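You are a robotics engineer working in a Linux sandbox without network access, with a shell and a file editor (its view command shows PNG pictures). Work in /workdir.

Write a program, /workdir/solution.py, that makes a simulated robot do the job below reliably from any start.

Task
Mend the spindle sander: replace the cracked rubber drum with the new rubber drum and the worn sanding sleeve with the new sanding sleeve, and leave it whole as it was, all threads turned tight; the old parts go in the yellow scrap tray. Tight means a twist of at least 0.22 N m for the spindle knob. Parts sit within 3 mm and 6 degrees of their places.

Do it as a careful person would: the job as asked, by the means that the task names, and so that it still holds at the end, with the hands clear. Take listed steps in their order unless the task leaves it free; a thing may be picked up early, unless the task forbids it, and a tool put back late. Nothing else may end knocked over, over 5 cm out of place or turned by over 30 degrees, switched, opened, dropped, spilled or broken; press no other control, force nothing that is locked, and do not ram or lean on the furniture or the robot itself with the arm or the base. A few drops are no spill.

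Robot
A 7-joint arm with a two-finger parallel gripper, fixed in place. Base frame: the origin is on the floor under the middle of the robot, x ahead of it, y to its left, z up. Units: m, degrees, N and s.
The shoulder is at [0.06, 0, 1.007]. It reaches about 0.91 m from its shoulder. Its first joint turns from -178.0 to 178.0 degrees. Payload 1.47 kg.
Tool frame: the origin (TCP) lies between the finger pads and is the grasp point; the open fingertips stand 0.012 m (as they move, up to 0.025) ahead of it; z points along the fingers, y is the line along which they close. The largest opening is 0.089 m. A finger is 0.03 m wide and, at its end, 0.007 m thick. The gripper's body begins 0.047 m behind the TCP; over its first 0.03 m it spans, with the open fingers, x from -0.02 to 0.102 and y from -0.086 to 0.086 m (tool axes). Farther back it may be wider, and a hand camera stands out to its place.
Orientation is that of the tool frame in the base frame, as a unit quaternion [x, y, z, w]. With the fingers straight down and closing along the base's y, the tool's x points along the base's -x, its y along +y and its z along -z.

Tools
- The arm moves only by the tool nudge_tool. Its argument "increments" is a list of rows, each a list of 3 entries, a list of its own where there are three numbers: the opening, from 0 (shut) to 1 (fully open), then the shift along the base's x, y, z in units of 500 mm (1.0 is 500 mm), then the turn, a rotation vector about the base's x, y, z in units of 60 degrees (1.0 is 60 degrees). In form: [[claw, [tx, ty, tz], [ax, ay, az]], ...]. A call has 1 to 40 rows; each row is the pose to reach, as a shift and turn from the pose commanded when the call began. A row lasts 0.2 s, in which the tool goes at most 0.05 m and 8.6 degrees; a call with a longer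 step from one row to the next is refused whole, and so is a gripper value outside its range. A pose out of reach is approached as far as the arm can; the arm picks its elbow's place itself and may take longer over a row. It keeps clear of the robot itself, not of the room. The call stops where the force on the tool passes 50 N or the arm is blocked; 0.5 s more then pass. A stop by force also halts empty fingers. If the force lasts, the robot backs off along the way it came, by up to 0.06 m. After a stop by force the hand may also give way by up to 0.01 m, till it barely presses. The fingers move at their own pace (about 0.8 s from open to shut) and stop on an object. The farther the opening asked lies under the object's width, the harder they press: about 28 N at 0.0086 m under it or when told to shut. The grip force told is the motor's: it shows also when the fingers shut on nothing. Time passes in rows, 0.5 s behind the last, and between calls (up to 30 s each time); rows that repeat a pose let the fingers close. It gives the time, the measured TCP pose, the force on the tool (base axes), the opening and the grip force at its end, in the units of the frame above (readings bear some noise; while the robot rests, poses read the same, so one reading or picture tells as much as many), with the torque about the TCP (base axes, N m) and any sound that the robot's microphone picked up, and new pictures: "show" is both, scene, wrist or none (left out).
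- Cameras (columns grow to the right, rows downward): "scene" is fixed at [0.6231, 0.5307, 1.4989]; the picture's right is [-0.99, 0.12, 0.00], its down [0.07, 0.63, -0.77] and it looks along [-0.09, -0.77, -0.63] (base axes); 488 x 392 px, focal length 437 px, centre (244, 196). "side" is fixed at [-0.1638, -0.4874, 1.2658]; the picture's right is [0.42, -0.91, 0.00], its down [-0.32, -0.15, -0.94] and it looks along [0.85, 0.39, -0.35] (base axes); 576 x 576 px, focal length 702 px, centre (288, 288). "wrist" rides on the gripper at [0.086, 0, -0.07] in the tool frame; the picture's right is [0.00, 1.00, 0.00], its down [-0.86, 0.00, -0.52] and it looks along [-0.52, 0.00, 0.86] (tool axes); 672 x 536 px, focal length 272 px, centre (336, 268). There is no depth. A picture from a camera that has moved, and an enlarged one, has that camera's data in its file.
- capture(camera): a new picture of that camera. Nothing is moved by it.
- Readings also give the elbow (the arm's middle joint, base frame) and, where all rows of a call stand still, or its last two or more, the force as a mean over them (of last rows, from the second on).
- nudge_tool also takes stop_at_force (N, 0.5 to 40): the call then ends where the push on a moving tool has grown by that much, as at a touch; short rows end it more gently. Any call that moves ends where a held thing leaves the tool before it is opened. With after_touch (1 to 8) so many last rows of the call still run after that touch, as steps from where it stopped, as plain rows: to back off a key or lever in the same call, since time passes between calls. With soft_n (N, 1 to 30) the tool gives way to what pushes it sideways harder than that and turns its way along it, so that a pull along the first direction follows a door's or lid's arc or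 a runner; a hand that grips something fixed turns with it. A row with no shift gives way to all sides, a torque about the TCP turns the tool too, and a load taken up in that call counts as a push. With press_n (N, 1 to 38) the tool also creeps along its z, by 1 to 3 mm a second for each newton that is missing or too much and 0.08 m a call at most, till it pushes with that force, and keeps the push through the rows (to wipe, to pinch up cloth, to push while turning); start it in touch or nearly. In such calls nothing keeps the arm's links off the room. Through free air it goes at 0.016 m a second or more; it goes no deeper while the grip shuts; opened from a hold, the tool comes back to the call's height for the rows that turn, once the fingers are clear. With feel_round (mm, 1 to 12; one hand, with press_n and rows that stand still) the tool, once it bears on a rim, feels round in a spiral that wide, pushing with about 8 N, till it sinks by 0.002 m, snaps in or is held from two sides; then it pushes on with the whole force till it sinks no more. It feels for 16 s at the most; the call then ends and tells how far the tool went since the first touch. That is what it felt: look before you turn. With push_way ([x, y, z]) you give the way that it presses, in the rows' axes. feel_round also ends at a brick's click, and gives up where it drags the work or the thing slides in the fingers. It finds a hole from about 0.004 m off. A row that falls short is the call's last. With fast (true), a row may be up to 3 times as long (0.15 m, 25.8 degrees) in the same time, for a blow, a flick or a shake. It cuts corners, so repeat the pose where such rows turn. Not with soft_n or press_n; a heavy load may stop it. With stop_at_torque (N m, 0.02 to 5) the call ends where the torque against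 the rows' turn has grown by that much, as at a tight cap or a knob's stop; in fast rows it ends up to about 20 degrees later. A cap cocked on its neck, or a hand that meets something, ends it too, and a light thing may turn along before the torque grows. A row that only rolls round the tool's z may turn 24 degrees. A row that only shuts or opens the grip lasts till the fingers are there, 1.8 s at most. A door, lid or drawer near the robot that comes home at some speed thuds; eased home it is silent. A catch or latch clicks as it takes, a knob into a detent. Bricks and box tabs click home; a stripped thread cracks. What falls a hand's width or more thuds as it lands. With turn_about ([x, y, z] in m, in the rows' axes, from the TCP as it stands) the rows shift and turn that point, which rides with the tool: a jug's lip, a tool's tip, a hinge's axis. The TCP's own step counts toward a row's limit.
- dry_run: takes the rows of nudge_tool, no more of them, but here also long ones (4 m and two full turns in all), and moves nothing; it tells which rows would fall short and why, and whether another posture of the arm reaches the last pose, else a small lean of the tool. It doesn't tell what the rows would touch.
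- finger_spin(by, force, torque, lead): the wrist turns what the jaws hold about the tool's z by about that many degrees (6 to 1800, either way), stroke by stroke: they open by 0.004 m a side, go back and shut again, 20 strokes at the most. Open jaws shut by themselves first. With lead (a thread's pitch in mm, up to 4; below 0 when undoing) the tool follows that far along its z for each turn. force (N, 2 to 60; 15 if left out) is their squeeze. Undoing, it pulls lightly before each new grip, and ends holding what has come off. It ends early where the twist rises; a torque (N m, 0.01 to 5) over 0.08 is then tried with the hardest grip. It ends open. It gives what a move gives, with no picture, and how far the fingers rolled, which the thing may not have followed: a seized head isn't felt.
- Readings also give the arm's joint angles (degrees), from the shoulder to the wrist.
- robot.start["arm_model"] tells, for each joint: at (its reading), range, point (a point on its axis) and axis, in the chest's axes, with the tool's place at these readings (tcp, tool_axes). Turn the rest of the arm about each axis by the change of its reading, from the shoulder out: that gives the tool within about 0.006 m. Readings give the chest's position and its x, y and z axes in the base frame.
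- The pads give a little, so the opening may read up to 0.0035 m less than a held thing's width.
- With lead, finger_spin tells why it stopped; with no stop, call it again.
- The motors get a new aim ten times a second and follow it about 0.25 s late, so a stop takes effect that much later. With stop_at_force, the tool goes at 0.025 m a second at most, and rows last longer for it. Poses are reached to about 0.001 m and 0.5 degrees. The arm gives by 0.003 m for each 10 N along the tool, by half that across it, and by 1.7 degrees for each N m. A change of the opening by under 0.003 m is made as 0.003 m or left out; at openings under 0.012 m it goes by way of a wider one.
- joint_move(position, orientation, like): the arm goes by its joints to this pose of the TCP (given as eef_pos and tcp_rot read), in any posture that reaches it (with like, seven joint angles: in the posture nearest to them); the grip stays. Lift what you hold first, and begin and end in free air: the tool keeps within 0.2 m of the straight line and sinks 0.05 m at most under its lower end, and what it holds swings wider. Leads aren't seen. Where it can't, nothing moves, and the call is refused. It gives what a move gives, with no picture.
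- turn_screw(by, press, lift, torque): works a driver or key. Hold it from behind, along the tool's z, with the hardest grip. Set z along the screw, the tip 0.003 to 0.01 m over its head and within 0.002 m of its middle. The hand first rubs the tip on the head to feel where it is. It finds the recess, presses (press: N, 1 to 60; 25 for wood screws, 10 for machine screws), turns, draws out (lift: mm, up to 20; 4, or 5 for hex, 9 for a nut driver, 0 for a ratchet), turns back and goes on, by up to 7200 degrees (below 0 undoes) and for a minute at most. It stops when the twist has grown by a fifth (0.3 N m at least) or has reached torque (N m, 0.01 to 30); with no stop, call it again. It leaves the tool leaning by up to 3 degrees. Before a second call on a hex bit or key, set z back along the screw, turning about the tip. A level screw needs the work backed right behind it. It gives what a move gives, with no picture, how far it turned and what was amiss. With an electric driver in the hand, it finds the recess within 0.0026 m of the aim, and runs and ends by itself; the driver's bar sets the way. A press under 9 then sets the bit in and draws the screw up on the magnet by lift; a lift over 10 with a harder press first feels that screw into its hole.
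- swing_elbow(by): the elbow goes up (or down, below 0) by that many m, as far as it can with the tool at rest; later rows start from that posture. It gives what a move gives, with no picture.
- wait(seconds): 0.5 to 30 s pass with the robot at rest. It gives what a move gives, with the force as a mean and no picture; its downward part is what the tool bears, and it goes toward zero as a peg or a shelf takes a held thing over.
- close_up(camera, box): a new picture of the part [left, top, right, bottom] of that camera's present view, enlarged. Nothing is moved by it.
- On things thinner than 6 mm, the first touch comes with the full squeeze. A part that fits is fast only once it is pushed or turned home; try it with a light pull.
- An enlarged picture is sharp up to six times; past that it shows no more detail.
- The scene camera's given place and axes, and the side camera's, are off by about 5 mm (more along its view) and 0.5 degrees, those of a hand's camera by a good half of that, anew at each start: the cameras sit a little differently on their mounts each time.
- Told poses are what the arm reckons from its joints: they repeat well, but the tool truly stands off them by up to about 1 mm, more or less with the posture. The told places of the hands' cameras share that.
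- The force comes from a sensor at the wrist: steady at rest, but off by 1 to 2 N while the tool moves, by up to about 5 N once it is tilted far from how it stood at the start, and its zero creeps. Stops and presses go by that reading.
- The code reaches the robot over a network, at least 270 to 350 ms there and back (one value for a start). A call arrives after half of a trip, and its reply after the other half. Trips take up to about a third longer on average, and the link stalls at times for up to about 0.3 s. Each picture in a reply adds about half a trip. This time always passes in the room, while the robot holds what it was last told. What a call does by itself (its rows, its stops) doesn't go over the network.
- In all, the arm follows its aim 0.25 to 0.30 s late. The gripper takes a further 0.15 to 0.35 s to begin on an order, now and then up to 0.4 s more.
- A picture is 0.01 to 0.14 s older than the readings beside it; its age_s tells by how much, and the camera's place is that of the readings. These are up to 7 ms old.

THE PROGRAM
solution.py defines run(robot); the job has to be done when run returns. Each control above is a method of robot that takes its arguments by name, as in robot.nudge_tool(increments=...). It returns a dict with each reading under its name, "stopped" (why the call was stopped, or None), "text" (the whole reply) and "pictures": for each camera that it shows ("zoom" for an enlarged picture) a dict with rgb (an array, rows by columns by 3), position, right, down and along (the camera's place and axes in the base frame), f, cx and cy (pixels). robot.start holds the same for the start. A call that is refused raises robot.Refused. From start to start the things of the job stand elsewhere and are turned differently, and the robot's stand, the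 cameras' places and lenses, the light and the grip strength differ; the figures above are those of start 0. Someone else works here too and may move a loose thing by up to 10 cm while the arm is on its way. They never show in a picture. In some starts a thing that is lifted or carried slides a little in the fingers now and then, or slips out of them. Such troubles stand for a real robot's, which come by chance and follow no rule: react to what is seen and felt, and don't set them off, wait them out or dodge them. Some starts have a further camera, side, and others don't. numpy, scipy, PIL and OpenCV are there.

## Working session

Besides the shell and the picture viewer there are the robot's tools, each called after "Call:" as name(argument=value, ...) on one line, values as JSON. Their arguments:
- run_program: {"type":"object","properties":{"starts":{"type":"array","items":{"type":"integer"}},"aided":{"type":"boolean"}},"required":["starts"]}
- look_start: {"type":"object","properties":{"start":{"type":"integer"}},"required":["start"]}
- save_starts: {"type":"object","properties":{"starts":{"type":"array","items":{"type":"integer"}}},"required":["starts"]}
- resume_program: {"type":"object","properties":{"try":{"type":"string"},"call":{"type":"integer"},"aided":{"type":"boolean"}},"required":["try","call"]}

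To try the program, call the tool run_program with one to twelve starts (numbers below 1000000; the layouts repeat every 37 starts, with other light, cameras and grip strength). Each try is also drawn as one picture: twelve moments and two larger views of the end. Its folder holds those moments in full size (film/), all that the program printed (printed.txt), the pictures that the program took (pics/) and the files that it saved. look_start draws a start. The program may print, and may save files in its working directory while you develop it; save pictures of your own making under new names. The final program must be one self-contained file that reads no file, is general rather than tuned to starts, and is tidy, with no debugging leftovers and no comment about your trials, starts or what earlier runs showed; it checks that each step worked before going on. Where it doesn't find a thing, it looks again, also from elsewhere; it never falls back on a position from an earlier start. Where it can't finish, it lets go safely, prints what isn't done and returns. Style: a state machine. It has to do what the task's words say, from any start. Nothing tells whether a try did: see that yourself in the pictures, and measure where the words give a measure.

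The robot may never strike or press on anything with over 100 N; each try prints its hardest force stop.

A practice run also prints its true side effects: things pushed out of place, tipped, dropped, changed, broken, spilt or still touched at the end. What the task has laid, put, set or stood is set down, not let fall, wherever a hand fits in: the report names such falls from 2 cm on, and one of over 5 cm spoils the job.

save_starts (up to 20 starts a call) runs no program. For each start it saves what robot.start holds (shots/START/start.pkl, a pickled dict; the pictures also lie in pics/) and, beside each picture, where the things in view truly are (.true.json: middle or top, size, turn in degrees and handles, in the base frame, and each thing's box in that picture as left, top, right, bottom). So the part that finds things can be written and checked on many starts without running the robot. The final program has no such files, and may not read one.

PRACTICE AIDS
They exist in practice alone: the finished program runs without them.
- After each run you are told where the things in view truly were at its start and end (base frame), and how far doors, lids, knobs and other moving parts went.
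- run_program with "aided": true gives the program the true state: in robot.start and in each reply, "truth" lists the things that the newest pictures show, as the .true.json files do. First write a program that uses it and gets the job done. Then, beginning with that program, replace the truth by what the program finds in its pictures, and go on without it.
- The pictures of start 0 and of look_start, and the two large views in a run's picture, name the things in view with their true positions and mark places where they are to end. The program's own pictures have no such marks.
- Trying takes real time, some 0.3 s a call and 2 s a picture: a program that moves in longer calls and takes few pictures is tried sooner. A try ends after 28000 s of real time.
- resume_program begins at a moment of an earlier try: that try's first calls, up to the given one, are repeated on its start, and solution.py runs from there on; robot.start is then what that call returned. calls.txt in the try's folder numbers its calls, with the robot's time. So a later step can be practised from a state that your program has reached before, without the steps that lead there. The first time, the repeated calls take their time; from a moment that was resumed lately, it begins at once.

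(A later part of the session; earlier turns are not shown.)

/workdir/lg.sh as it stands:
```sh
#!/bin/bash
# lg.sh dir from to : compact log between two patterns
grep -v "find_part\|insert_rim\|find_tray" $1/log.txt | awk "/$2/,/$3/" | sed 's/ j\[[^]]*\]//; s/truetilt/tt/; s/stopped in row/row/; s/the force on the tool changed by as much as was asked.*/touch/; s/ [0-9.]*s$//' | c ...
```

Call:
run_program(starts=[1,20,27,28,32,34], aided=true)

```text
start 1: the program ran to its end; ended at 1064 s after 426 calls; force stops 0; side effects: none; picture: runs/020_start1/film.png
truly, at the start (base frame, m): new rubber drum middle [0.276, -0.36, 0.77], turned 118.0 degrees; new sanding sleeve middle [0.511, -0.596, 0.77], turned -87.0 degrees; top flange middle [0.484, -0.4, 0.892], turned -135.0 degrees; spindle spacer middle [0.484, -0.4, 0.906], turned -135.0 degrees; spindle knob middle [0.484, -0.4, 0.925], turned -135.0 degrees; worn sanding sleeve middle [0.484, -0.4, 0.857], turned -135.0 degrees; yellow scrap tray top [0.551, -0.227, 0.744], turned -112.0 degrees
truly, at the end (base frame, m): new rubber drum middle [0.485, -0.4, 0.857], turned 134.0 degrees; new sanding sleeve middle [0.484, -0.4, 0.857], turned -79.0 degrees; top flange middle [0.484, -0.4, 0.892], turned -135.0 degrees; spindle spacer middle [0.484, -0.4, 0.906], turned -154.0 degrees; spindle knob middle [0.484, -0.4, 0.925], turned -146.0 degrees; cracked rubber drum middle [0.518, -0.213, 0.774], turned -117.0 degrees; worn sanding sleeve middle [0.581, -0.24, 0.774], turned -117.0 degrees; yellow scrap tray top [0.551, -0.227, 0.744], turned -112.0 degrees; scrap tray middle [0.551, -0.227, 0.755], turned -112.0 degrees
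The spindle knob is set aside.
The spindle spacer is set aside.
The top flange is set aside.
The worn sanding sleeve is put in the scrap tray.
The cracked rubber drum is put in the scrap tray.
The new rubber drum is fitted on the spindle.
PLACE, new sanding sleeve: it slipped out of the fingers
VERIFY, new sanding sleeve: the arm falls short
The new sanding sleeve is fitted on the spindle.
The top flange is fitted on the spindle.
PICK, spindle spacer: it is not where it was thought to be
The spindle spacer is fitted on the spindle.
The spindle knob is fitted on the spindle.

start 20: the program ran to its end; ended at 933 s after 412 calls; force stops 0; side effects: none; picture: runs/020_start20/film.png
truly, at the start (base frame, m): new rubber drum middle [0.436, -0.458, 0.77], turned 67.0 degrees; new sanding sleeve middle [0.625, -0.602, 0.77], turned -23.0 degrees; top flange middle [0.59, -0.364, 0.892], turned -135.0 degrees; spindle spacer middle [0.59, -0.364, 0.906], turned -135.0 degrees; spindle knob middle [0.59, -0.364, 0.925], turned -135.0 degrees; worn sanding sleeve middle [0.59, -0.364, 0.857], turned -135.0 degrees; yellow scrap tray top [0.747, -0.165, 0.744], turned -162.0 degrees
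truly, at the end (base frame, m): new rubber drum middle [0.591, -0.365, 0.857], turned 83.0 degrees; new sanding sleeve middle [0.591, -0.364, 0.857], turned 49.0 degrees; top flange middle [0.59, -0.365, 0.892], turned -137.0 degrees; spindle spacer middle [0.59, -0.365, 0.906], turned -105.0 degrees; spindle knob middle [0.59, -0.364, 0.925], turned 165.0 degrees; cracked rubber drum middle [0.727, -0.172, 0.774], turned -117.0 degrees; worn sanding sleeve middle [0.735, -0.133, 0.774], turned -111.0 degrees; yellow scrap tray top [0.747, -0.165, 0.744], turned -162.0 degrees
The spindle knob is set aside.
The spindle spacer is set aside.
The top flange is set aside.
The worn sanding sleeve is put in the scrap tray.
The cracked rubber drum is put in the scrap tray.
The new rubber drum is fitted on the spindle.
The new sanding sleeve has slid in the fingers.
The new sanding sleeve is fitted on the spindle.
The top flange is fitted on the spindle.
PICK, spindle spacer: it is not where it was thought to be
The spindle spacer is fitted on the spindle.
The spindle knob is fitted on the spindle.

start 27: the program ran to its end; ended at 962 s after 524 calls; force stops 0; side effects: none; picture: runs/020_start27/film.png
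truly, at the start (base frame, m): new rubber drum middle [0.484, -0.591, 0.77], turned 0.0 degrees; new sanding sleeve middle [0.345, -0.547, 0.77], turned -178.0 degrees; top flange middle [0.555, -0.4, 0.892], turned -135.0 degrees; spindle spacer middle [0.555, -0.4, 0.906], turned -135.0 degrees; spindle knob middle [0.555, -0.4, 0.925], turned -135.0 degrees; worn sanding sleeve middle [0.555, -0.4, 0.857], turned -135.0 degrees; yellow scrap tray top [0.652, -0.215, 0.744], turned -118.0 degrees
truly, at the end (base frame, m): new rubber drum middle [0.555, -0.399, 0.857], turned 46.0 degrees; new sanding sleeve middle [0.554, -0.399, 0.857], turned -156.0 degrees; top flange middle [0.555, -0.4, 0.892], turned -135.0 degrees; spindle spacer middle [0.555, -0.4, 0.906], turned -136.0 degrees; spindle knob middle [0.5, -0.393, 0.835], turned -147.0 degrees; cracked rubber drum middle [0.681, -0.232, 0.774], turned -117.0 degrees; worn sanding sleeve middle [0.621, -0.199, 0.774], turned -117.0 degrees; yellow scrap tray top [0.652, -0.215, 0.744], turned -118.0 degrees
The spindle knob is set aside.
The spindle spacer is set aside.
The top flange is set aside.
The worn sanding sleeve is put in the scrap tray.
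The cracked rubber drum is put in the scrap tray.
The new rubber drum is fitted on the spindle.
The new sanding sleeve is fitted on the spindle.
The top flange is fitted on the spindle.
The spindle spacer is fitted on the spindle.
PICK, spindle knob: it is not where it was thought to be
PICK, spindle knob: it is not where it was thought to be
PICK, spindle knob: it is not where it was thought to be
PICK, spindle knob: it is not where it was thought to be
PICK, spindle knob: it is not where it was thought to be
PICK, spindle knob: it is not where it was thought to be
PICK, spindle knob: it is not where it was thought to be
PICK, spindle knob: it is not where it was thought to be
PICK, spindle knob: it is not where it was thought to be
PICK, spindle knob: it is not where it was thought to be
PICK, spindle knob: it is not where it was thought to be
PICK, spindle knob: it is not where it was thought to be
PICK, spindle knob: it is not where it was thought to be
Not done: the spindle knob is not fitted on the spindle.

start 28: the program ran to its end; ended at 941 s after 386 calls; force stops 0; side effects: none; picture: runs/020_start28/film.png
truly, at the start (base frame, m): new rubber drum middle [0.584, -0.527, 0.77], turned 10.0 degrees; new sanding sleeve middle [0.43, -0.36, 0.77], turned 24.0 degrees; top flange middle [0.555, -0.258, 0.892], turned -135.0 degrees; spindle spacer middle [0.555, -0.258, 0.906], turned -135.0 degrees; spindle knob middle [0.555, -0.258, 0.925], turned -135.0 degrees; worn sanding sleeve middle [0.555, -0.258, 0.857], turned -135.0 degrees; yellow scrap tray top [0.664, -0.107, 0.744], turned -131.0 degrees
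truly, at the end (base frame, m): new rubber drum middle [0.555, -0.258, 0.857], turned 63.0 degrees; new sanding sleeve middle [0.555, -0.257, 0.857], turned 39.0 degrees; top flange middle [0.555, -0.258, 0.892], turned -135.0 degrees; spindle spacer middle [0.555, -0.258, 0.906], turned -120.0 degrees; spindle knob middle [0.555, -0.258, 0.925], turned 176.0 degrees; cracked rubber drum middle [0.64, -0.082, 0.774], turned -115.0 degrees; worn sanding sleeve middle [0.692, -0.127, 0.774], turned -118.0 degrees; yellow scrap tray top [0.664, -0.107, 0.744], turned -131.0 degrees
The spindle knob has slid in the fingers.
The spindle knob is set aside.
The spindle spacer has slid in the fingers.
The spindle spacer is set aside.
The top flange is set aside.
The worn sanding sleeve is put in the scrap tray.
The cracked rubber drum is put in the scrap tray.
The new rubber drum is fitted on the spindle.
The new sanding sleeve is fitted on the spindle.
The top flange is fitted on the spindle.
The spindle spacer is fitted on the spindle.
The spindle knob is fitted on the spindle.

start 32: the program ran to its end; ended at 942 s after 386 calls; force stops 0; side effects: none; picture: runs/020_start32/film.png
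truly, at the start (base frame, m): new rubber drum middle [0.496, -0.166, 0.77], turned 49.0 degrees; new sanding sleeve middle [0.633, -0.541, 0.77], turned 65.0 degrees; top flange middle [0.626, -0.258, 0.892], turned -135.0 degrees; spindle spacer middle [0.626, -0.258, 0.906], turned -135.0 degrees; spindle knob middle [0.626, -0.258, 0.925], turned -135.0 degrees; worn sanding sleeve middle [0.626, -0.258, 0.857], turned -135.0 degrees; yellow scrap tray top [0.651, -0.084, 0.744], turned -97.0 degrees
truly, at the end (base frame, m): new rubber drum middle [0.625, -0.258, 0.857], turned 62.0 degrees; new sanding sleeve middle [0.625, -0.258, 0.857], turned 122.0 degrees; top flange middle [0.626, -0.258, 0.892], turned -132.0 degrees; spindle spacer middle [0.625, -0.258, 0.906], turned -133.0 degrees; spindle knob middle [0.626, -0.258, 0.925], turned 116.0 degrees; cracked rubber drum middle [0.617, -0.078, 0.774], turned -115.0 degrees; worn sanding sleeve middle [0.684, -0.087, 0.774], turned -119.0 degrees; yellow scrap tray top [0.651, -0.084, 0.744], turned -97.0 degrees; scrap tray middle [0.651, -0.084, 0.755], turned -97.0 degrees
The spindle knob is set aside.
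The spindle spacer is set aside.
The top flange is set aside.
The worn sanding sleeve is put in the scrap tray.
The cracked rubber drum is put in the scrap tray.
The new rubber drum is fitted on the spindle.
The new sanding sleeve is fitted on the spindle.
The top flange is fitted on the spindle.
The spindle spacer is fitted on the spindle.
The spindle knob is fitted on the spindle.

start 34: the program ran to its end; ended at 733 s after 307 calls; force stops 0; side effects: none; picture: runs/020_start34/film.png
truly, at the start (base frame, m): new rubber drum middle [0.188, 0.476, 0.77], turned 112.0 degrees; new sanding sleeve middle [0.428, 0.453, 0.77], turned -32.0 degrees; top flange middle [0.223, 0.59, 0.892], turned -45.0 degrees; spindle spacer middle [0.223, 0.59, 0.906], turned -45.0 degrees; spindle knob middle [0.223, 0.59, 0.925], turned -45.0 degrees; worn sanding sleeve middle [0.223, 0.59, 0.857], turned -45.0 degrees; yellow scrap tray top [0.03, 0.779, 0.744], turned -39.0 degrees
truly, at the end (base frame, m): new rubber drum middle [0.188, 0.476, 0.77], turned 112.0 degrees; new sanding sleeve middle [0.428, 0.453, 0.77], turned -32.0 degrees; top flange middle [0.215, 0.672, 0.829], turned -57.0 degrees; spindle spacer middle [0.305, 0.582, 0.832], turned -67.0 degrees; spindle knob middle [0.14, 0.599, 0.835], turned 7.0 degrees; cracked rubber drum middle [0.052, 0.804, 0.774], turned -61.0 degrees; worn sanding sleeve middle [0.011, 0.752, 0.774], turned -85.0 degrees; yellow scrap tray top [0.03, 0.779, 0.744], turned -39.0 degrees
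The spindle knob has slid in the fingers.
The spindle knob is set aside.
The spindle spacer is set aside.
The top flange is set aside.
The worn sanding sleeve is put in the scrap tray.
The cracked rubber drum is put in the scrap tray.
PICK, new rubber drum: it is not where it was thought to be
PICK, new rubber drum: it is not where it was thought to be
PICK, new rubber drum: it is not where it was thought to be
PICK, new rubber drum: it is not where it was thought to be
PICK, new rubber drum: it is not where it was thought to be
PICK, new rubber drum: it is not where it was thought to be
PICK, new rubber drum: it is not where it was thought to be
PICK, new rubber drum: it is not where it was thought to be
PICK, new rubber drum: it is not where it was thought to be
PICK, new rubber drum: it is not where it was thought to be
PICK, new rubber drum: it is not where it was thought to be
PICK, new rubber drum: it is not where it was thought to be
PICK, new rubber drum: it is not where it was thought to be
Not done: the new rubber drum is not fitted on the spindle.
Not done: the new sanding sleeve is not fitted on the spindle.
Not done: the top flange is not fitted on the spindle.
Not done: the spindle spacer is not fitted on the spindle.
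Not done: the spindle knob is not fitted on the spindle.
```

```bash
cd /workdir && for s in 1 20 27 28 32 34; do echo == $s; grep -E "measure_resting|measure_on_spindle" runs/020_start$s/log.txt | awk '{printf "%s ", $1; for(i=3;i<=NF;i++) if($i ~ /^s[0-9]/){printf "%s:%s %s| ", $(i-1), $i, $(i+1)}} END{print ""}' | cut -c1-1500; done
```

```text
== 1
M27 knob:s0.32 c1.00| M33 sleeve:s0.22 c0.88| M34 sleeve:s0.19 c1.00| M35 sleeve:s0.26 c0.90| M36 sleeve:s0.20 c1.00| M37 sleeve:s0.09 c0.41| M38 sleeve:s0.22 c0.83| M39 sleeve:s0.26 c1.00| M40 sleeve:s0.21 c0.93| M41 sleeve:s0.19 c0.86| M42 sleeve:s0.30 c1.00| M43 sleeve:s0.20 c1.00| M44 sleeve:s0.08 c0.37| M45 sleeve:s0.22 c0.73| M46 sleeve:s0.25 c1.00| M47 sleeve:s0.24 c0.62| M48 sleeve:s0.19 c0.53| M49 sleeve:s0.36 c1.00| M50 sleeve:s0.29 c0.83| M51 sleeve:s0.09 c0.58| M52 sleeve:s0.09 c0.35| M53 sleeve:s0.26 c0.98| M54 sleeve:s0.26 c0.93| M55 sleeve:s0.21 c0.93| M56 sleeve:s0.19 c0.88| M57 sleeve:s0.30 c1.00| M58 sleeve:s0.19 c1.00| M59 sleeve:s0.08 c0.47| M60 sleeve:s0.26 c0.93| M61 sleeve:s0.26 c0.91| M62 spacer:s0.64 c1.00| M68 flange:s0.48 c1.00| M79 sleeve:s0.57 c1.00| M87 drum:s0.63 c0.90| M88 drum:s0.64 c1.00| M94 drum:s0.61 c1.00| M95 sleeve:s0.58 c1.00| M101 sleeve:s0.57 c1.00| M102 sleeve:s0.63 c1.00| M106 sleeve:s0.55 c1.00| M107 sleeve:s0.09 c0.40| M108 sleeve:s0.10 c0.48| M109 sleeve:s0.18 c0.20| M110 sleeve:s0.63 c1.00| M117 sleeve:s0.59 c1.00| M124 sleeve:s0.61 c1.00| M125 flange:s0.63 c1.00| M131 flange:s0.60 c0.99| M134 spacer:s0.70 c1.00| M135 spacer:s0.16 c0.81| M137 spacer:s0.61 c1.00| M143 spacer:s0.49 c0.81| M145 knob:s0.33 c1.00| M151 knob:s0.37 c0.99| 
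== 20
M25 knob:s0.33 c1.00| M33 spacer:s0.66 c1.00| M39 flange:s0.57 c1.00| M50 sleeve:s0.57 c1.00| M58 drum:s0.31 c0.20| M59 drum:s0.62 c1.00| M65 drum:s0.62 c1.00| M66 sleeve:s0.59 c1.00| M72 sleeve:s0.66 c1.00| M73 sleeve:s0.63 c1.00| M79 sleeve:s0.62 c1.00| M80 flange:s0.55 c1.00| M86 flange:s0.57 c1.00| M89 spacer:s0.67 c1.00| M90 spacer:s0.20 c0.81| M92 spacer:s0.70 c1.00| M98 spacer:s0.50 c0.81| M99 knob:s0.38 c1.00| M105 knob:s0.38 c1.00| M107 drum:s0.48 c0.48| M108 drum:s0.16 c0.58| M109 drum:s0.11 c0.57| M110 drum:s0.19 c0.65| 
== 27
M25 knob:s0.34 c1.00| M33 spacer:s0.69 c1.00| M39 flange:s0.61 c1.00| M47 sleeve:s0.63 c1.00| M55 drum:s0.49 c0.35| M56 drum:s0.63 c1.00| M62 drum:s0.65 c1.00| M63 drum:s0.63 c1.00| M69 drum:s0.64 c1.00| M70 sleeve:s0.61 c1.00| M76 sleeve:s0.59 c1.00| M77 flange:s0.61 c1.00| M83 flange:s0.58 c0.95| M85 spacer:s0.70 c1.00| M91 spacer:s0.49 c0.81| M92 knob:s0.08 c0.81| M93 knob:s0.59 c1.00| M94 knob:s0.23 c1.00| M95 knob:s0.29 c1.00| M96 knob:s0.18 c0.90| M98 knob:s0.05 c0.37| M100 knob:s0.54 c1.00| M101 knob:s0.23 c1.00| M102 knob:s0.29 c1.00| M103 knob:s0.18 c0.81| M105 knob:s0.06 c0.38| M107 knob:s0.55 c1.00| M108 knob:s0.23 c1.00| M109 knob:s0.30 c1.00| M110 knob:s0.21 c0.94| M112 knob:s0.05 c0.31| M114 knob:s0.03 c0.00| M115 knob:s0.56 c1.00| M116 knob:s0.23 c1.00| M117 knob:s0.30 c1.00| M118 knob:s0.20 c0.56| M120 knob:s0.06 c0.25| M122 knob:s0.53 c1.00| M123 knob:s0.24 c1.00| M124 knob:s0.29 c1.00| M125 knob:s0.21 c0.88| M127 knob:s0.06 c0.37| M129 knob:s0.55 c1.00| M130 knob:s0.25 c1.00| M131 knob:s0.30 c1.00| M132 knob:s0.21 c0.94| M134 knob:s0.06 c0.38| M136 knob:s0.01 c0.01| M137 knob:s0.54 c1.00| M138 knob:s0.24 c1.00| M139 knob:s0.29 c1.00| M140 knob:s0.20 c0.88| M142 knob:s0.05 c0.27| M144 knob:s0.54 c1.00| M145 knob:s0.23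 c1.00| M146 knob:s0.29 c1.00| M147 knob:s0.21 c0.78| M149 knob:s0.06 c0.38| M151 knob:s0.54 c1.00| M152 knob:s0.24 c1.00| M153 knob:s0.30 c1.00| M154 knob:s0.21 c0.91| M156 knob:s0.06 c0.38| M158 knob:s0.53 c1.00| M159 knob:s0.24 c1.00| M160 kno
== 28
M27 knob:s0.31 c1.00| M35 spacer:s0.66 c1.00| M41 flange:s0.50 c1.00| M52 sleeve:s0.59 c1.00| M60 drum:s0.43 c0.50| M61 drum:s0.50 c0.84| M67 drum:s0.55 c0.83| M68 drum:s0.44 c0.59| M74 drum:s0.61 c0.97| M75 sleeve:s0.62 c1.00| M81 sleeve:s0.56 c1.00| M82 flange:s0.58 c1.00| M88 flange:s0.54 c1.00| M90 drum:s0.43 c0.45| M91 drum:s0.22 c0.75| M92 drum:s0.33 c1.00| M93 drum:s0.25 c0.66| M94 drum:s0.10 c0.35| M95 drum:s0.23 c0.25| M96 drum:s0.43 c0.47| M97 drum:s0.23 c0.80| M98 drum:s0.23 c0.78| M99 drum:s0.28 c0.40| M100 drum:s0.12 c0.34| M101 drum:s0.23 c0.25| M102 drum:s0.08 c1.00| M103 drum:s0.25 c0.95| M104 drum:s0.31 c0.90| M105 drum:s0.38 c1.00| M106 drum:s0.03 c0.20| M107 drum:s0.14 c0.40| M108 drum:s0.22 c0.85| M109 drum:s0.22 c0.70| M110 drum:s0.04 c0.40| M111 drum:s0.22 c0.75| M112 drum:s0.14 c0.35| M113 spacer:s0.58 c1.00| M119 spacer:s0.43 c0.81| M120 knob:s0.35 c1.00| M126 knob:s0.35 c1.00| 
== 32
M25 knob:s0.36 c1.00| M33 spacer:s0.69 c1.00| M39 flange:s0.59 c1.00| M50 sleeve:s0.61 c1.00| M58 drum:s0.51 c0.52| M60 drum:s0.64 c1.00| M66 drum:s0.62 c1.00| M67 sleeve:s0.60 c1.00| M73 sleeve:s0.64 c1.00| M74 sleeve:s0.64 c1.00| M80 sleeve:s0.57 c1.00| M81 flange:s0.55 c1.00| M82 flange:s0.55 c1.00| M88 flange:s0.60 c1.00| M90 spacer:s0.67 c1.00| M96 spacer:s0.53 c0.81| M98 knob:s0.34 c1.00| M104 knob:s0.32 c1.00| 
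== 34
M27 knob:s0.41 c1.00| M33 spacer:s0.70 c1.00| M39 flange:s0.64 c1.00| M47 sleeve:s0.68 c1.00| M58 drum:s0.74 c1.00| M59 drum:s0.05 c0.50| M60 spacer:s0.71 c1.00| M61 spacer:s0.19 c0.92| M62 drum:s0.55 c0.93| M63 drum:s0.17 c0.60| M64 drum:s0.17 c0.40| M65 drum:s0.18 c1.00| M66 drum:s0.05 c0.17| M67 spacer:s0.70 c1.00| M68 spacer:s0.21 c0.81| M69 drum:s0.54 c0.90| M70 drum:s0.17 c0.60| M71 drum:s0.17 c0.40| M72 drum:s0.17 c1.00| M73 drum:s0.05 c0.50| M74 spacer:s0.70 c1.00| M75 spacer:s0.21 c0.81| M76 drum:s0.55 c0.94| M77 drum:s0.18 c0.60| M78 drum:s0.17 c0.40| M79 drum:s0.17 c1.00| M80 drum:s0.04 c0.17| M81 spacer:s0.70 c1.00| M82 spacer:s0.20 c0.81| M83 drum:s0.57 c0.99| M84 drum:s0.18 c0.60| M85 drum:s0.18 c0.40| M86 drum:s0.17 c1.00| M87 drum:s0.04 c0.17| M88 spacer:s0.70 c1.00| M89 spacer:s0.20 c0.81| M90 drum:s0.52 c0.86| M91 drum:s0.16 c0.60| M92 drum:s0.18 c0.40| M93 drum:s0.17 c1.00| M94 drum:s0.24 c0.00| M95 spacer:s0.71 c1.00| M96 spacer:s0.20 c0.81| M97 drum:s0.56 c0.95| M98 drum:s0.18 c0.60| M99 drum:s0.18 c0.40| M100 drum:s0.17 c1.00| M101 drum:s0.22 c0.00| M102 spacer:s0.71 c1.00| M103 spacer:s0.20 c0.81| M104 drum:s0.58 c1.00| M105 drum:s0.18 c0.60| M106 drum:s0.18 c0.40| M107 drum:s0.17 c1.00| M108 drum:s0.04 c0.17| M109 spacer:s0.71 c1.00| M110 spacer:s0.21 c0.81| M111 drum:s0.53 c0.85| M112 drum:s0.18 c0.60| M113 drum:s0.17 c0.40| M114 drum:s0.18 c1.00| M115 drum:s0.21 c0.00| M116 spacer:s0.69 c1.00| M117 spacer:s0.20 c0.87| M118 drum:s0.55 c0.89| M119 drum
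```

```bash
cd /workdir && ./lg.sh runs/020_start34 "PICK new rubber" "PRINT PICK" 260 | head -24; echo; grep -n "PRINT PICK, spindle knob" -B14 runs/020_start27/log.txt | head -40 | cut -c1-260
```

```text
== PICK new rubber drum t=470.9 next call 167
   PLAN grip cost0.86 at[0.188 0.476 0.77 ] tilt0 roll30 lean0
#167 474.3 nudge_ 2  p[0.0501, 0.7979, 0.8908] h76 l28.0 F[0.4, 0.7, 0.1] Tz0.03 op0.05 g0.0  
#168 477.4 nudge_ 11  p[0.188, 0.475, 0.8912] h45 l0.2 F[0.3, 0.7, 0.0] Tz0.0 op0.05 g0.0  
#169 478.7 nudge_ 2  p[0.1873, 0.4759, 0.8412] h45 l0.3 F[0.4, 0.9, 0.5] Tz0.01 op0.05 g0.0  
#170 capture 
#171 close_up 
   M59 v[171] measure_resting new rubber drum s0.05 c0.50 at[0.1771 0.4607 0.77  ] d[-11. -15.   0.] tilt0.0 dt0.0 spin0 err[-10.9 -15.3   0. ] tt 0
PRINT PICK, new rubber drum: it is not where it was thought to be
== PICK new rubber drum t=486.8 next call 179
   PLAN grip cost0.85 at[0.188 0.476 0.77 ] tilt0 roll30 lean0
#179 496.8 nudge_ 9  p[0.1874, 0.4761, 1.0243] h45 l0.1 F[0.5, 0.8, 0.1] Tz0.0 op0.05 g0.1  
#180 498.9 nudge_ 6  p[0.188, 0.4766, 0.8416] h45 l0.1 F[0.5, 0.7, 0.3] Tz0.0 op0.05 g0.0  
#181 capture 
#182 close_up 
   M66 v[182] measure_resting new rubber drum s0.05 c0.17 at[0.1803 0.4708 0.77  ] d[-7.4 -5.1  0. ] tilt0.0 dt0.0 spin0 err[-7.7 -5.2  0. ] tt 0
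PRINT PICK, new rubber drum: it is not where it was thought to be
== PICK new rubber drum t=507.2 next call 190
   PLAN grip cost0.86 at[0.188 0.476 0.77 ] tilt0 roll30 lean0
#190 517.4 nudge_ 9  p[0.1884, 0.4757, 1.0241] h45 l0.0 F[0.3, 0.6, 0.2] Tz-0.01 op0.05 g0.0  
#191 519.4 nudge_ 6  p[0.1874, 0.4752, 0.8414] h45 l0.1 F[0.5, 0.5, 0.4] Tz0.0 op0.05 g0.1  
#192 capture 
#193 close_up 
   M73 v[193] measure_resting new rubber drum s0.05 c0.50 at[0.1763 0.468  0.77  ] d[-11.8  -7.8   0. ] tilt0.0 dt0.0 spin0 err[-11.7  -8.    0. ] tt 0

543-#361 707.9 nudge_ 1  p[0.5559, -0.3995, 0.9254] h51 l0.1 F[0.2, 0.1, 0.3] Tz0.0 op0.0396 g0.1 j[-40, 36, 1, 74, -1, 70, -90]  
544-== VERIFY spindle spacer t=707.9 next call 362
545-#362 709.4 nudge_ 3  p[0.5554, -0.3993, 0.9631] h51 l0.2 F[0.1, 0.0, 0.0] Tz0.0 op0.0396 g0.2 j[-40, 35, 1, 69, -1, 76, -90]  
546-#363 close_up 
547-   M91 v[363] measure_on_spindle spindle spacer s0.49 c0.81 at[ 0.5562 -0.4001  0.9059] d[ 0.1 -0.2 -6. ] tilt0.0 dt0.0 spin0 err[ 1.2 -0.1 -0.1] truetilt 0 0.2s
548-PRINT The spindle spacer is fitted on the spindle.
549-== PICK spindle knob t=709.4 next call 364
550-   PLAN grip cost0.01 at[ 0.475 -0.408  0.835] tilt0 roll-108 lean0 0.0s
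551-#364 711.7 nudge_ 3  p[0.4744, -0.4074, 0.9644] h64 l0.1 F[0.0, 0.1, 0.1] Tz-0.01 op0.0396 g0.1 j[-46, 22, 2, 89, -1, 69, -108]  
552-   MOVED spindle knob [0.474, -0.407, 0.835] -> [0.5, -0.393, 0.835] 0
553-#365 713.3 nudge_ 3  p[0.4747, -0.4078, 0.8848] h64 l0.1 F[-0.1, 0.2, -0.1] Tz0.0 op0.0396 g0.0 j[-46, 26, 1, 96, -1, 58, -108]  
554-#366 capture 
555-#367 close_up 
556-   M92 v[367] measure_resting spindle knob s0.08 c0.81 at[ 0.475  -0.3961  0.8349] d[ 0.2 11.5  0. ] tilt0.0 dt0.0 spin16 err[-25.   -3.1  -0.1] truetilt 0 0.2s
557:PRINT PICK, spindle knob: it is not where it was thought to be
--
565-   SIGHT v372 spindle knob [(0.5, [0.501, -0.394, 0.835], 0), (0.18, [0.378, -0.248, 0.751], 0)] true ([0.5, -0.393, 0.835], 0) 0.6s
566-#373 close_up 
567-   M93 v[373] measure_resting spindle knob s0.59 c1.00 at[ 0.5011 -0.3935  0.8349] d[0.  0.1 0. ] tilt0.0 dt0.0 spin3 err[ 1.1 -0.5 -0.1] truetilt 0 0.2s
568-   M94 v[373] measure_resting spindle knob s0.23 c1.00 at[ 0.5011 -0.3932  0.8349] d[-0.   0.5  0. ] tilt180.0 dt0.0 spin2 err[ 1.1 -0.2 -0.1] truetilt 0 0.2s
569-   M95 v[373] measure_resting spindle knob s0.29 c1.00 at[ 0.5028 -0.3937  0.8383] d[ 1.6 -0.3  0. ] tilt39.0 dt77.9 spin-179 err[ 2.8 -0.7  3.3] truetilt 0 2.2s
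570-   M96 v[373] measure_resting spindle knob s0.18 c0.90 at[ 0.5105 -0.3895  0.8428] d[9.2 3.6 0. ] tilt90.0 dt20.8 spin-21 err[10.5  3.5  7.8] truetilt 0 0.6s
571-== PICK spindle knob t=720.4 next call 374
572-   PLAN grip cost0.02 at[ 0.501 -0.394  0.835] tilt0 roll-45 lean0 0.1s
573-#374 727.2 nudge_ 6  p[0.5007, -0.3938, 1.0239] h3 l0.3 F[0.0, -0.4, 0.1] Tz0.0 op0.0554 g0.0 j[-37, 24, -6, 76, 2, 80, -46]  
574-#375 728.9 nudge_ 4  p[0.5014, -0.3935, 0.8865] h3 l0.3 F[0.1, 0.1, 1.0] Tz0.0 op0.0554 g0.0 j[-37, 27, -6, 94, 3, 59, -47]  
575-#376 capture 
576-   M97 v[376] find_tray scrap tray s0.28 c0.35 at[ 0.6405 -0.2193  0.7699] d[-11.5  -5.2   0. ] tilt0.0 dt0.0 spin-45 err[-11.5  -4.3  14.9] truetilt 0 0.4s
577-#377 close_up 
578-   M98 v[377] measure_resting spindle knob s0.05 c0.37 at[ 0.5033 -0.3863  0.8349] d[2.2 7.3 0. ] tilt0.0 dt0.0 spin-14 err[ 3.3  6.7 -0.1] truetilt 0 0.2s
579:PRINT PICK, spindle knob: it is not where it was thought to be
--
591-   SIGHT v385 spindle knob [(0.52, [0.501, -0.394, 0.835], 0), (0.18, [0.395, -0.231, 0.751], 0)] true ([0.5, -0.393, 0.835], 0) 0.6s
592-#386 close_up 
593-   M100 v[386] measure_resting spindle knob s0.54 c1.00 at[ 0.5012 -0.3937  0.8349] d[ 0.2 -0.1  0. ] tilt0.0 dt0.0 spin3 err[ 1.2 -0.7 -0.1] truetilt 0 0.2s
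594-   M101 v[386] measure_resting spindle knob s0.23 c1.00 at[ 0.5006 -0.3936  0.8349] d[-0.4  0.   0. ] tilt180.0 dt0.0 spin3 err[ 0.6 -0.6 -0.1] truetilt 0 0.2s
595-   M102 v[386] measure_resting spindle knob s0.29 c1.00 at[ 0.4974 -0.3945  0.8383] d[-4.1 -1.4  0. ] tilt39.0 dt9.8 spin2 err[-2.6 -1.5  3.3] truetilt 0 2.4s
596-   M103 v[386] measure_resting spindle knob s0.18 c0.81 at[ 0.514  -0.4008  0.8428] d[11.9 -8.2  0. ] tilt90.0 dt159.5 spin160 err[14.  -7.8  7.8] truetilt 0 0.7s
597-== PICK spindle knob t=740.2 next call 387
598-   PLAN grip cost0.02 at[ 0.501 -0.394  0.835] tilt0 roll-45 lean0 0.1s
```

```bash
cd /workdir && cat mont.py; python3 - <<'EOF'
import cv2,numpy as np
fs=['runs/020_start34/m059.jpg','runs/020_start27/m098.jpg','runs/020_start1/m135.jpg','runs/020_start1/m027.jpg','runs/020_start20/m058.jpg','runs/020_start1/m145.jpg']
im=[cv2.resize(cv2.imread(f),(560,447)) for f in fs]
cv2.imwrite('v/a.jpg',np.vstack([np.hstack(im[:3]),np.hstack(im[3:])]))
EOF
```

```text
import sys,numpy as np
from PIL import Image, ImageDraw
def mont(files,out,cols,scale=1.0,labels=None):
    ims=[Image.open(f).convert('RGB') if isinstance(f,str) else Image.fromarray(f) for f in files]
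    w=int(max(i.width for i in ims)*scale);h=int(max(i.height for i in ims)*scale)
    rows=(len(ims)+cols-1)//cols
    M=Image.new('RGB',(w*cols,h*rows))
    for k,i in enumerate(ims):
        i=i.resize((int(i.width*scale),int(i.height*scale)),Image.LANCZOS)
        ImageDraw.Draw(i).text((3,3),str(labels[k] if labels else k),fill=(255,0,0))
        M.paste(i,((k%cols)*w,(k//cols)*h))
    M.save(out)
if __name__=='__main__':
    mont(sys.argv[4:],sys.argv[1],int(sys.argv[2]),float(sys.argv[3]),[f.split('/')[-1] for f in sys.argv[4:]])
```

View /workdir/v/a.jpg

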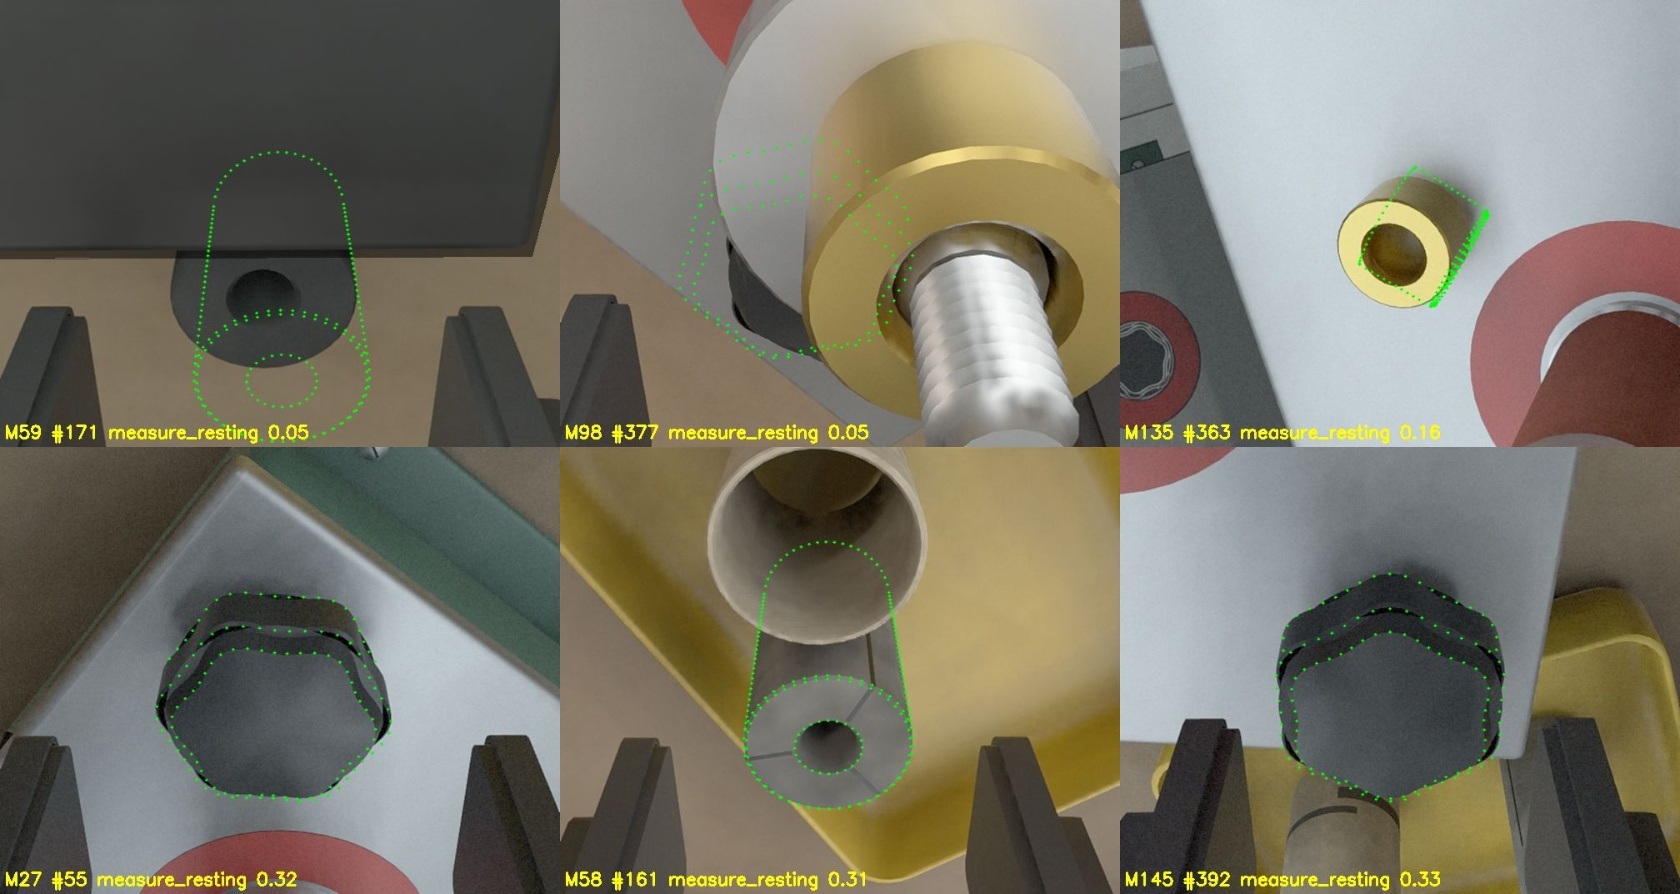

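```bash
cd /workdir && grep -n "MOVED" runs/020_start*/log.txt | cut -c1-170; grep -n "PRINT PLACE, new sanding" -B12 -A60 runs/020_start1/log.txt | grep -v "find_tray" | sed 's/ j\[/ [/' | cut -c1-230; grep -h "END" runs/020_start*/log.txt
```

```text
runs/020_start1/log.txt:595:   MOVED spindle spacer [0.402, -0.409, 0.832] -> [0.449, -0.435, 0.832] 0
runs/020_start1/log.txt:597:   MOVED spindle spacer [0.449, -0.435, 0.832] -> [0.485, -0.454, 0.832] 0
runs/020_start20/log.txt:515:   MOVED spindle spacer [0.599, -0.283, 0.832] -> [0.618, -0.318, 0.832] 0
runs/020_start20/log.txt:517:   MOVED spindle spacer [0.618, -0.318, 0.832] -> [0.636, -0.35, 0.832] 0
runs/020_start27/log.txt:552:   MOVED spindle knob [0.474, -0.407, 0.835] -> [0.5, -0.393, 0.835] 0
428-#254 605.9 nudge_ 1  p[0.4027, -0.5747, 0.8026] h-179 l0.5 F[0.2, 0.1, -0.2] Tz0.01 op0.0531 g0.0 [-37, 56, -37, 69, 33, 65, 104]  
429-#255 608.2 nudge_ 1  p[0.4033, -0.5742, 0.8028] h-179 l0.3 F[0.1, 0.1, -0.3] Tz0.02 op0.0347 g15.3 [-37, 56, -36, 69, 33, 65, 104]  
430-#256 close_up 
431-   M103 v[256] measure_held new sanding sleeve s0.48 c1.00 at[ 0.4027 -0.5746  0.7697] d[-0.8 -0.6 -0.1] tilt0.4 dt0.5 spin-6 err[-1.3 -0.6 -0.3] truetilt 0 TRUEHELD[-0.2 -0.5 32.5] held[ 0.  0. 33.] meas[ 0.8 -0.5 33.1] 0.3s
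432-== LIFT new sanding sleeve t=608.2 next call 257
433-#257 613.2 nudge_ 16 {'stop_at_force': 30.0} p[0.4033, -0.5739, 0.8803] h-179 l0.3 F[0.2, 0.2, -0.3] Tz0.02 op0.0347 g16.2 [-38, 51, -38, 64, 30, 74, 106]  
434-#258 close_up 
435-   M104 v[258] measure_held new sanding sleeve s0.50 c1.00 at[ 0.4033 -0.5747  0.847 ] d[ 0.7 -0.4 -0.2] tilt0.3 dt0.2 spin-6 err[-0.7 -0.7 -0. ] truetilt 0 TRUEHELD[-0.2 -0.8 33. ] held[ 0.  -0.5 33. ] meas[ 0.1 -1.  33.3] 0.
436-   M105 v[258] unchanged_score new sanding sleeve s0.44 c1.00 at[ 0.4031 -0.5747  0.8472] d[ 0.5 -0.4 -0. ] tilt0.4 dt0.0 spin-6 err[-0.9 -0.7  0.2] truetilt 0 0.0s
437-== PLACE new sanding sleeve t=613.2 next call 259
438-   PLAN set_down cost0.01 at[ 0.484 -0.401  0.857] tilt0 roll90 lean0 0.0s
439-#259 616.6 nudge_ 7  p[0.3995, -0.5666, 1.0017] h-179 l0.3 F[0.2, 0.6, -0.5] Tz0.01 op0.0297 g0.1 [-42, 48, -39, 48, 28, 91, 110] STOP stopped in row 7: the held thing left the tool; the commanded pose is now the measured one 
440:PRINT PLACE, new sanding sleeve: it slipped out of the fingers
441-== RECOVER new sanding sleeve t=616.6 next call 260
442-#260 618.3 nudge_ 1  p[0.3994, -0.5666, 1.0015] h-179 l0.3 F[0.3, 0.1, -0.1] Tz0.01 op0.0535 g0.0 [-42, 48, -39, 48, 28, 91, 110]  
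443-#261 619.4 nudge_ 1  p[0.3994, -0.5666, 1.0015] h-179 l0.3 F[0.3, 0.1, -0.2] Tz0.01 op0.0535 g0.1 [-42, 48, -39, 48, 28, 91, 110]  
444-== SEARCH new sanding sleeve t=619.4 next call 262
445-#262 620.7 nudge_ 1  p[0.3952, -0.56, 1.024] h-179 l0.2 F[0.2, 0.3, -0.1] Tz0.01 op0.0535 g0.0 [-42, 46, -39, 47, 27, 94, 110]  
446-#263 622.6 nudge_ 5  p[0.4291, -0.5396, 1.0246] h-149 l0.3 F[-0.1, 0.0, -0.5] Tz0.0 op0.0535 g0.0 [-41, 46, -34, 45, 24, 94, 84]  
447-#264 capture 
448-   SIGHT v264 new sanding sleeve [(0.4, [0.396, -0.567, 0.77], 0), (0.16, [0.388, -0.566, 0.758], 90)] true ([0.397, -0.567, 0.77], 0) 1.0s
449-#265 close_up 
450-   M106 v[265] measure_resting new sanding sleeve s0.55 c1.00 at[ 0.3967 -0.5684  0.7698] d[ 0.7 -1.6  0. ] tilt0.0 dt0.0 spin0 err[-0.3 -1.4 -0.2] truetilt 0 0.2s
451-   M107 v[265] measure_resting new sanding sleeve s0.09 c0.40 at[ 0.3894 -0.5732  0.7581] d[-8.1 -7.1  0. ] tilt90.0 dt28.5 spin29 err[ -7.6  -6.2 -11.9] truetilt 0 0.4s
452-   M108 v[265] measure_resting new sanding sleeve s0.10 c0.48 at[ 0.39   -0.5706  0.7673] d[-6.2 -3.9 -0.7] tilt79.5 dt21.0 spin18 err[-7.  -3.6 -2.7] truetilt 0 0.6s
453-   M109 v[265] measure_resting new sanding sleeve s0.18 c0.20 at[ 0.4085 -0.5632  0.774 ] d[13.1  3.8  0.2] tilt29.5 dt69.8 spin-157 err[11.5  3.8  4. ] truetilt 0 0.6s
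454-== PICK new sanding sleeve t=622.6 next call 266
455-   PLAN grip cost0.07 at[ 0.397 -0.568  0.77 ] tilt0 roll90 lean0 0.1s
456-#266 628.1 nudge_ 2  p[0.3924, -0.5618, 1.0242] h-149 l0.1 F[0.1, -0.1, -0.1] Tz0.01 op0.0535 g0.0 [-44, 46, -34, 46, 24, 93, 81]  
457-#267 630.2 nudge_ 6  p[0.397, -0.569, 0.8426] h-149 l0.1 F[0.3, 0.0, 0.0] Tz0.02 op0.0535 g0.0 [-39, 50, -32, 71, 26, 66, 77]  
458-#268 capture 
459-#269 close_up 
460-   M110 v[269] measure_resting new sanding sleeve s0.63 c1.00 at[ 0.3965 -0.5682  0.7698] d[-0.2  0.1  0. ] tilt0.0 dt0.0 spin0 err[-0.5 -1.2 -0.2] truetilt 0 0.2s
461-   PLAN grip cost0.07 at[ 0.396 -0.568  0.77 ] tilt0 roll90 lean0 0.1s
462-#270 632.8 nudge_ 1  p[0.3969, -0.5685, 0.8422] h-149 l0.2 F[0.2, 0.1, -0.2] Tz0.02 op0.0535 g0.0 [-39, 50, -32, 71, 26, 66, 77]  
463-#271 633.9 nudge_ 1  p[0.3969, -0.5685, 0.8422] h-149 l0.2 F[0.3, 0.3, -0.2] Tz0.02 op0.0535 g0.1 [-39, 50, -32, 71, 26, 66, 77]  
464-#272 635.0 nudge_ 1  p[0.3957, -0.5674, 0.8411] h-149 l0.2 F[0.3, 0.3, -0.1] Tz0.02 op0.0535 g0.1 [-39, 50, -32, 72, 26, 66, 77]  
465-#273 636.2 nudge_ 1  p[0.3968, -0.5674, 0.8423] h-149 l0.1 F[0.3, 0.3, -0.1] Tz0.02 op0.0535 g0.1 [-39, 50, -32, 71, 26, 66, 77]  
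466-#274 637.3 nudge_ 1  p[0.3959, -0.5677, 0.8408] h-150 l0.3 F[-0.1, 0.4, -0.5] Tz0.02 op0.0535 g0.0 [-39, 50, -32, 72, 27, 66, 77]  
467-#275 639.9 nudge_ 8 {'stop_at_force': 6.0} p[0.3961, -0.5682, 0.8027] h-149 l0.1 F[0.4, 0.3, -0.3] Tz0.02 op0.0535 g0.1 [-39, 52, -31, 73, 28, 62, 76]  
468-#276 641.0 nudge_ 1  p[0.3961, -0.5684, 0.8032] h-149 l0.1 F[0.3, 0.2, -0.3] Tz0.02 op0.0535 g0.0 [-39, 52, -31, 73, 28, 62, 76]  
469-#277 642.1 nudge_ 1  p[0.3971, -0.5682, 0.8032] h-149 l0.1 F[0.3, 0.1, -0.4] Tz0.02 op0.0535 g0.0 [-39, 52, -31, 73, 28, 62, 76]  
470-#278 643.2 nudge_ 1  p[0.3969, -0.5682, 0.8032] h-149 l0.1 F[0.5, 0.1, -0.2] Tz0.02 op0.0535 g0.1 [-39, 52, -31, 73, 28, 62, 76]  
471-#279 644.4 nudge_ 1  p[0.3969, -0.5682, 0.8031] h-149 l0.1 F[0.7, -0.1, 0.1] Tz0.03 op0.0535 g0.0 [-39, 52, -31, 73, 28, 62, 76]  
472-#280 646.5 nudge_ 1  p[0.396, -0.5683, 0.8032] h-150 l0.1 F[0.1, 0.4, 2.1] Tz0.01 op0.0347 g15.9 [-39, 52, -31, 73, 28, 62, 76]  
473-#281 close_up 
474-   M111 v[281] measure_held new sanding sleeve s0.45 c0.96 at[ 0.3969 -0.5684  0.7692] d[ 0.9 -0.2 -1. ] tilt0.6 dt0.6 spin-1 err[-1.1 -0.4 -0.8] truetilt 0 TRUEHELD[-1.2 -1.1 32.9] held[ 0.  0. 33.] meas[-0.7 -0.6 34. ] 0.3s
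475-== LIFT new sanding sleeve t=646.5 next call 282
476-#282 651.4 nudge_ 16 {'stop_at_force': 30.0} p[0.3962, -0.5682, 0.8803] h-150 l0.1 F[0.2, 0.2, -0.6] Tz0.01 op0.0347 g16.0 [-39, 47, -33, 69, 25, 71, 78]  
477-#283 close_up 
478-   M112 v[283] measure_held new sanding sleeve s0.47 c0.97 at[ 0.3972 -0.5682  0.846 ] d[ 0.2  0.2 -0.3] tilt0.0 dt0.7 spin-1 err[-0.8 -0.2  0. ] truetilt 1 TRUEHELD[-1.1 -1.1 34. ] held[ 0.  -0.6 33. ] meas[-1.  -0.6 34.3] 0.
479-   M113 v[283] unchanged_score new sanding sleeve s0.43 c0.99 at[ 0.3971 -0.5683  0.8463] d[ 0.1  0.2 -0. ] tilt0.7 dt0.0 spin-1 err[-0.9 -0.3  0.3] truetilt 1 0.0s
480-== PLACE new sanding sleeve t=651.4 next call 284
481-   PLAN set_down cost0.00 at[ 0.484 -0.401  0.857] tilt0 roll90 lean0 0.0s
482-#284 655.0 nudge_ 7  p[0.3963, -0.568, 1.0022] h-150 l0.1 F[0.4, 0.3, -0.3] Tz0.01 op0.0347 g16.4 [-45, 47, -33, 48, 23, 90, 82]  
483-#285 658.0 nudge_ 10  p[0.4824, -0.4004, 1.0024] h-134 l0.3 F[0.4, 0.2, -0.3] Tz0.0 op0.0347 g16.4 [-18, 24, -32, 84, 13, 76, 82]  
484-#286 close_up 
485-   M114 v[286] measure_held new sanding sleeve s0.46 c1.00 at[ 0.4839 -0.4     0.9689] d[0.5 0.4 0.5] tilt0.2 dt0.5 spin16 err[-0.1 -1.  -0.1] truetilt 1 TRUEHELD[-1.3 -0.2 33.1] held[ 0.  -0.6 33. ] meas[-1.3 -0.7 33.5] 0.4s
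486-   M115 v[286] unchanged_score new sanding sleeve s0.38 c1.00 at[ 0.484  -0.4     0.9688] d[0.5 0.4 0.4] tilt0.5 dt0.0 spin16 err[-0.  -1.  -0.2] truetilt 1 0.0s
487-   PLAN set_down cost0.00 at[ 0.484 -0.401  0.857] tilt0 roll90 lean0 0.0s
488-#287 660.1 nudge_ 1  p[0.4829, -0.4004, 1.0025] h-133 l0.3 F[0.1, 0.1, -0.3] Tz0.01 op0.0347 g15.6 [-19, 24, -32, 83, 13, 76, 82]  
489-#288 661.2 nudge_ 1  p[0.4829, -0.4003, 1.0025] h-133 l0.3 F[0.2, 0.2, -0.4] Tz0.01 op0.0347 g15.9 [-19, 24, -32, 83, 13, 76, 82]  
490-#289 666.3 nudge_ 20 {'stop_at_force': 4.0} p[0.4833, -0.4002, 0.9495] h-133 l0.3 F[0.1, 0.4, -0.4] Tz0.0 op0.0347 g15.8 [-16, 26, -34, 90, 15, 68, 80] STOP stopped in row 20: the force on the tool changed by as much as was as
491-#290 687.4 nudge_ 3 {'press_n': 8.0, 'feel_round': 3, 'push_way': [0.0, 0.0, -1.0]} p[0.4823, -0.4012, 0.8857] h-135 l1.0 F[10.0, 2.7, 5.5] Tz-0.02 op0.0343 g15.7 [-17, 29, -32, 97, 19, 59, 79]  ['the tool went since the first
492-#291 688.6 nudge_ 1 {'stop_at_force': 4.0} p[0.4822, -0.4012, 0.8857] h-135 l1.0 F[8.7, 3.4, 7.2] Tz0.01 op0.0343 g14.5 [-17, 29, -32, 97, 19, 59, 79]  
493-#292 690.7 nudge_ 1  p[0.4824, -0.401, 0.8857] h-135 l1.1 F[0.4, 0.3, -0.1] Tz0.01 op0.0541 g0.0 [-17, 29, -32, 97, 19, 59, 79]  
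494-== VERIFY new sanding sleeve t=690.7 next call 293
495-#293 692.8 nudge_ 6  p[0.4743, -0.404, 0.9597] h-135 l0.1 F[0.1, 0.2, -0.5] Tz0.01 op0.0541 g0.0 [-16, 25, -35, 90, 15, 70, 82]  
496-PRINT VERIFY, new sanding sleeve: the arm falls short
497-== RECOVER new sanding sleeve t=692.8 next call 294
498-#294 693.9 nudge_ 1  p[0.474, -0.404, 0.9592] h-135 l0.0 F[0.0, 0.2, -0.3] Tz0.01 op0.0541 g0.0 [-16, 25, -35, 90, 15, 70, 82]  
499-#295 695.1 nudge_ 1  p[0.4698, -0.4053, 0.9685] h-135 l0.5 F[0.1, 0.2, -0.3] Tz0.01 op0.0541 g0.1 [-16, 24, -35, 89, 14, 71, 82]  
500-== SEARCH new sanding sleeve t=695.1 next call 296
END 1063.8 cpu 72.444372642
END 933.3 cpu 50.001920263
END 961.6 cpu 108.01298062699999
END 941.2 cpu 61.241566729
END 941.3 cpu 49.312839012
END 733.0 cpu 105.188126141
```

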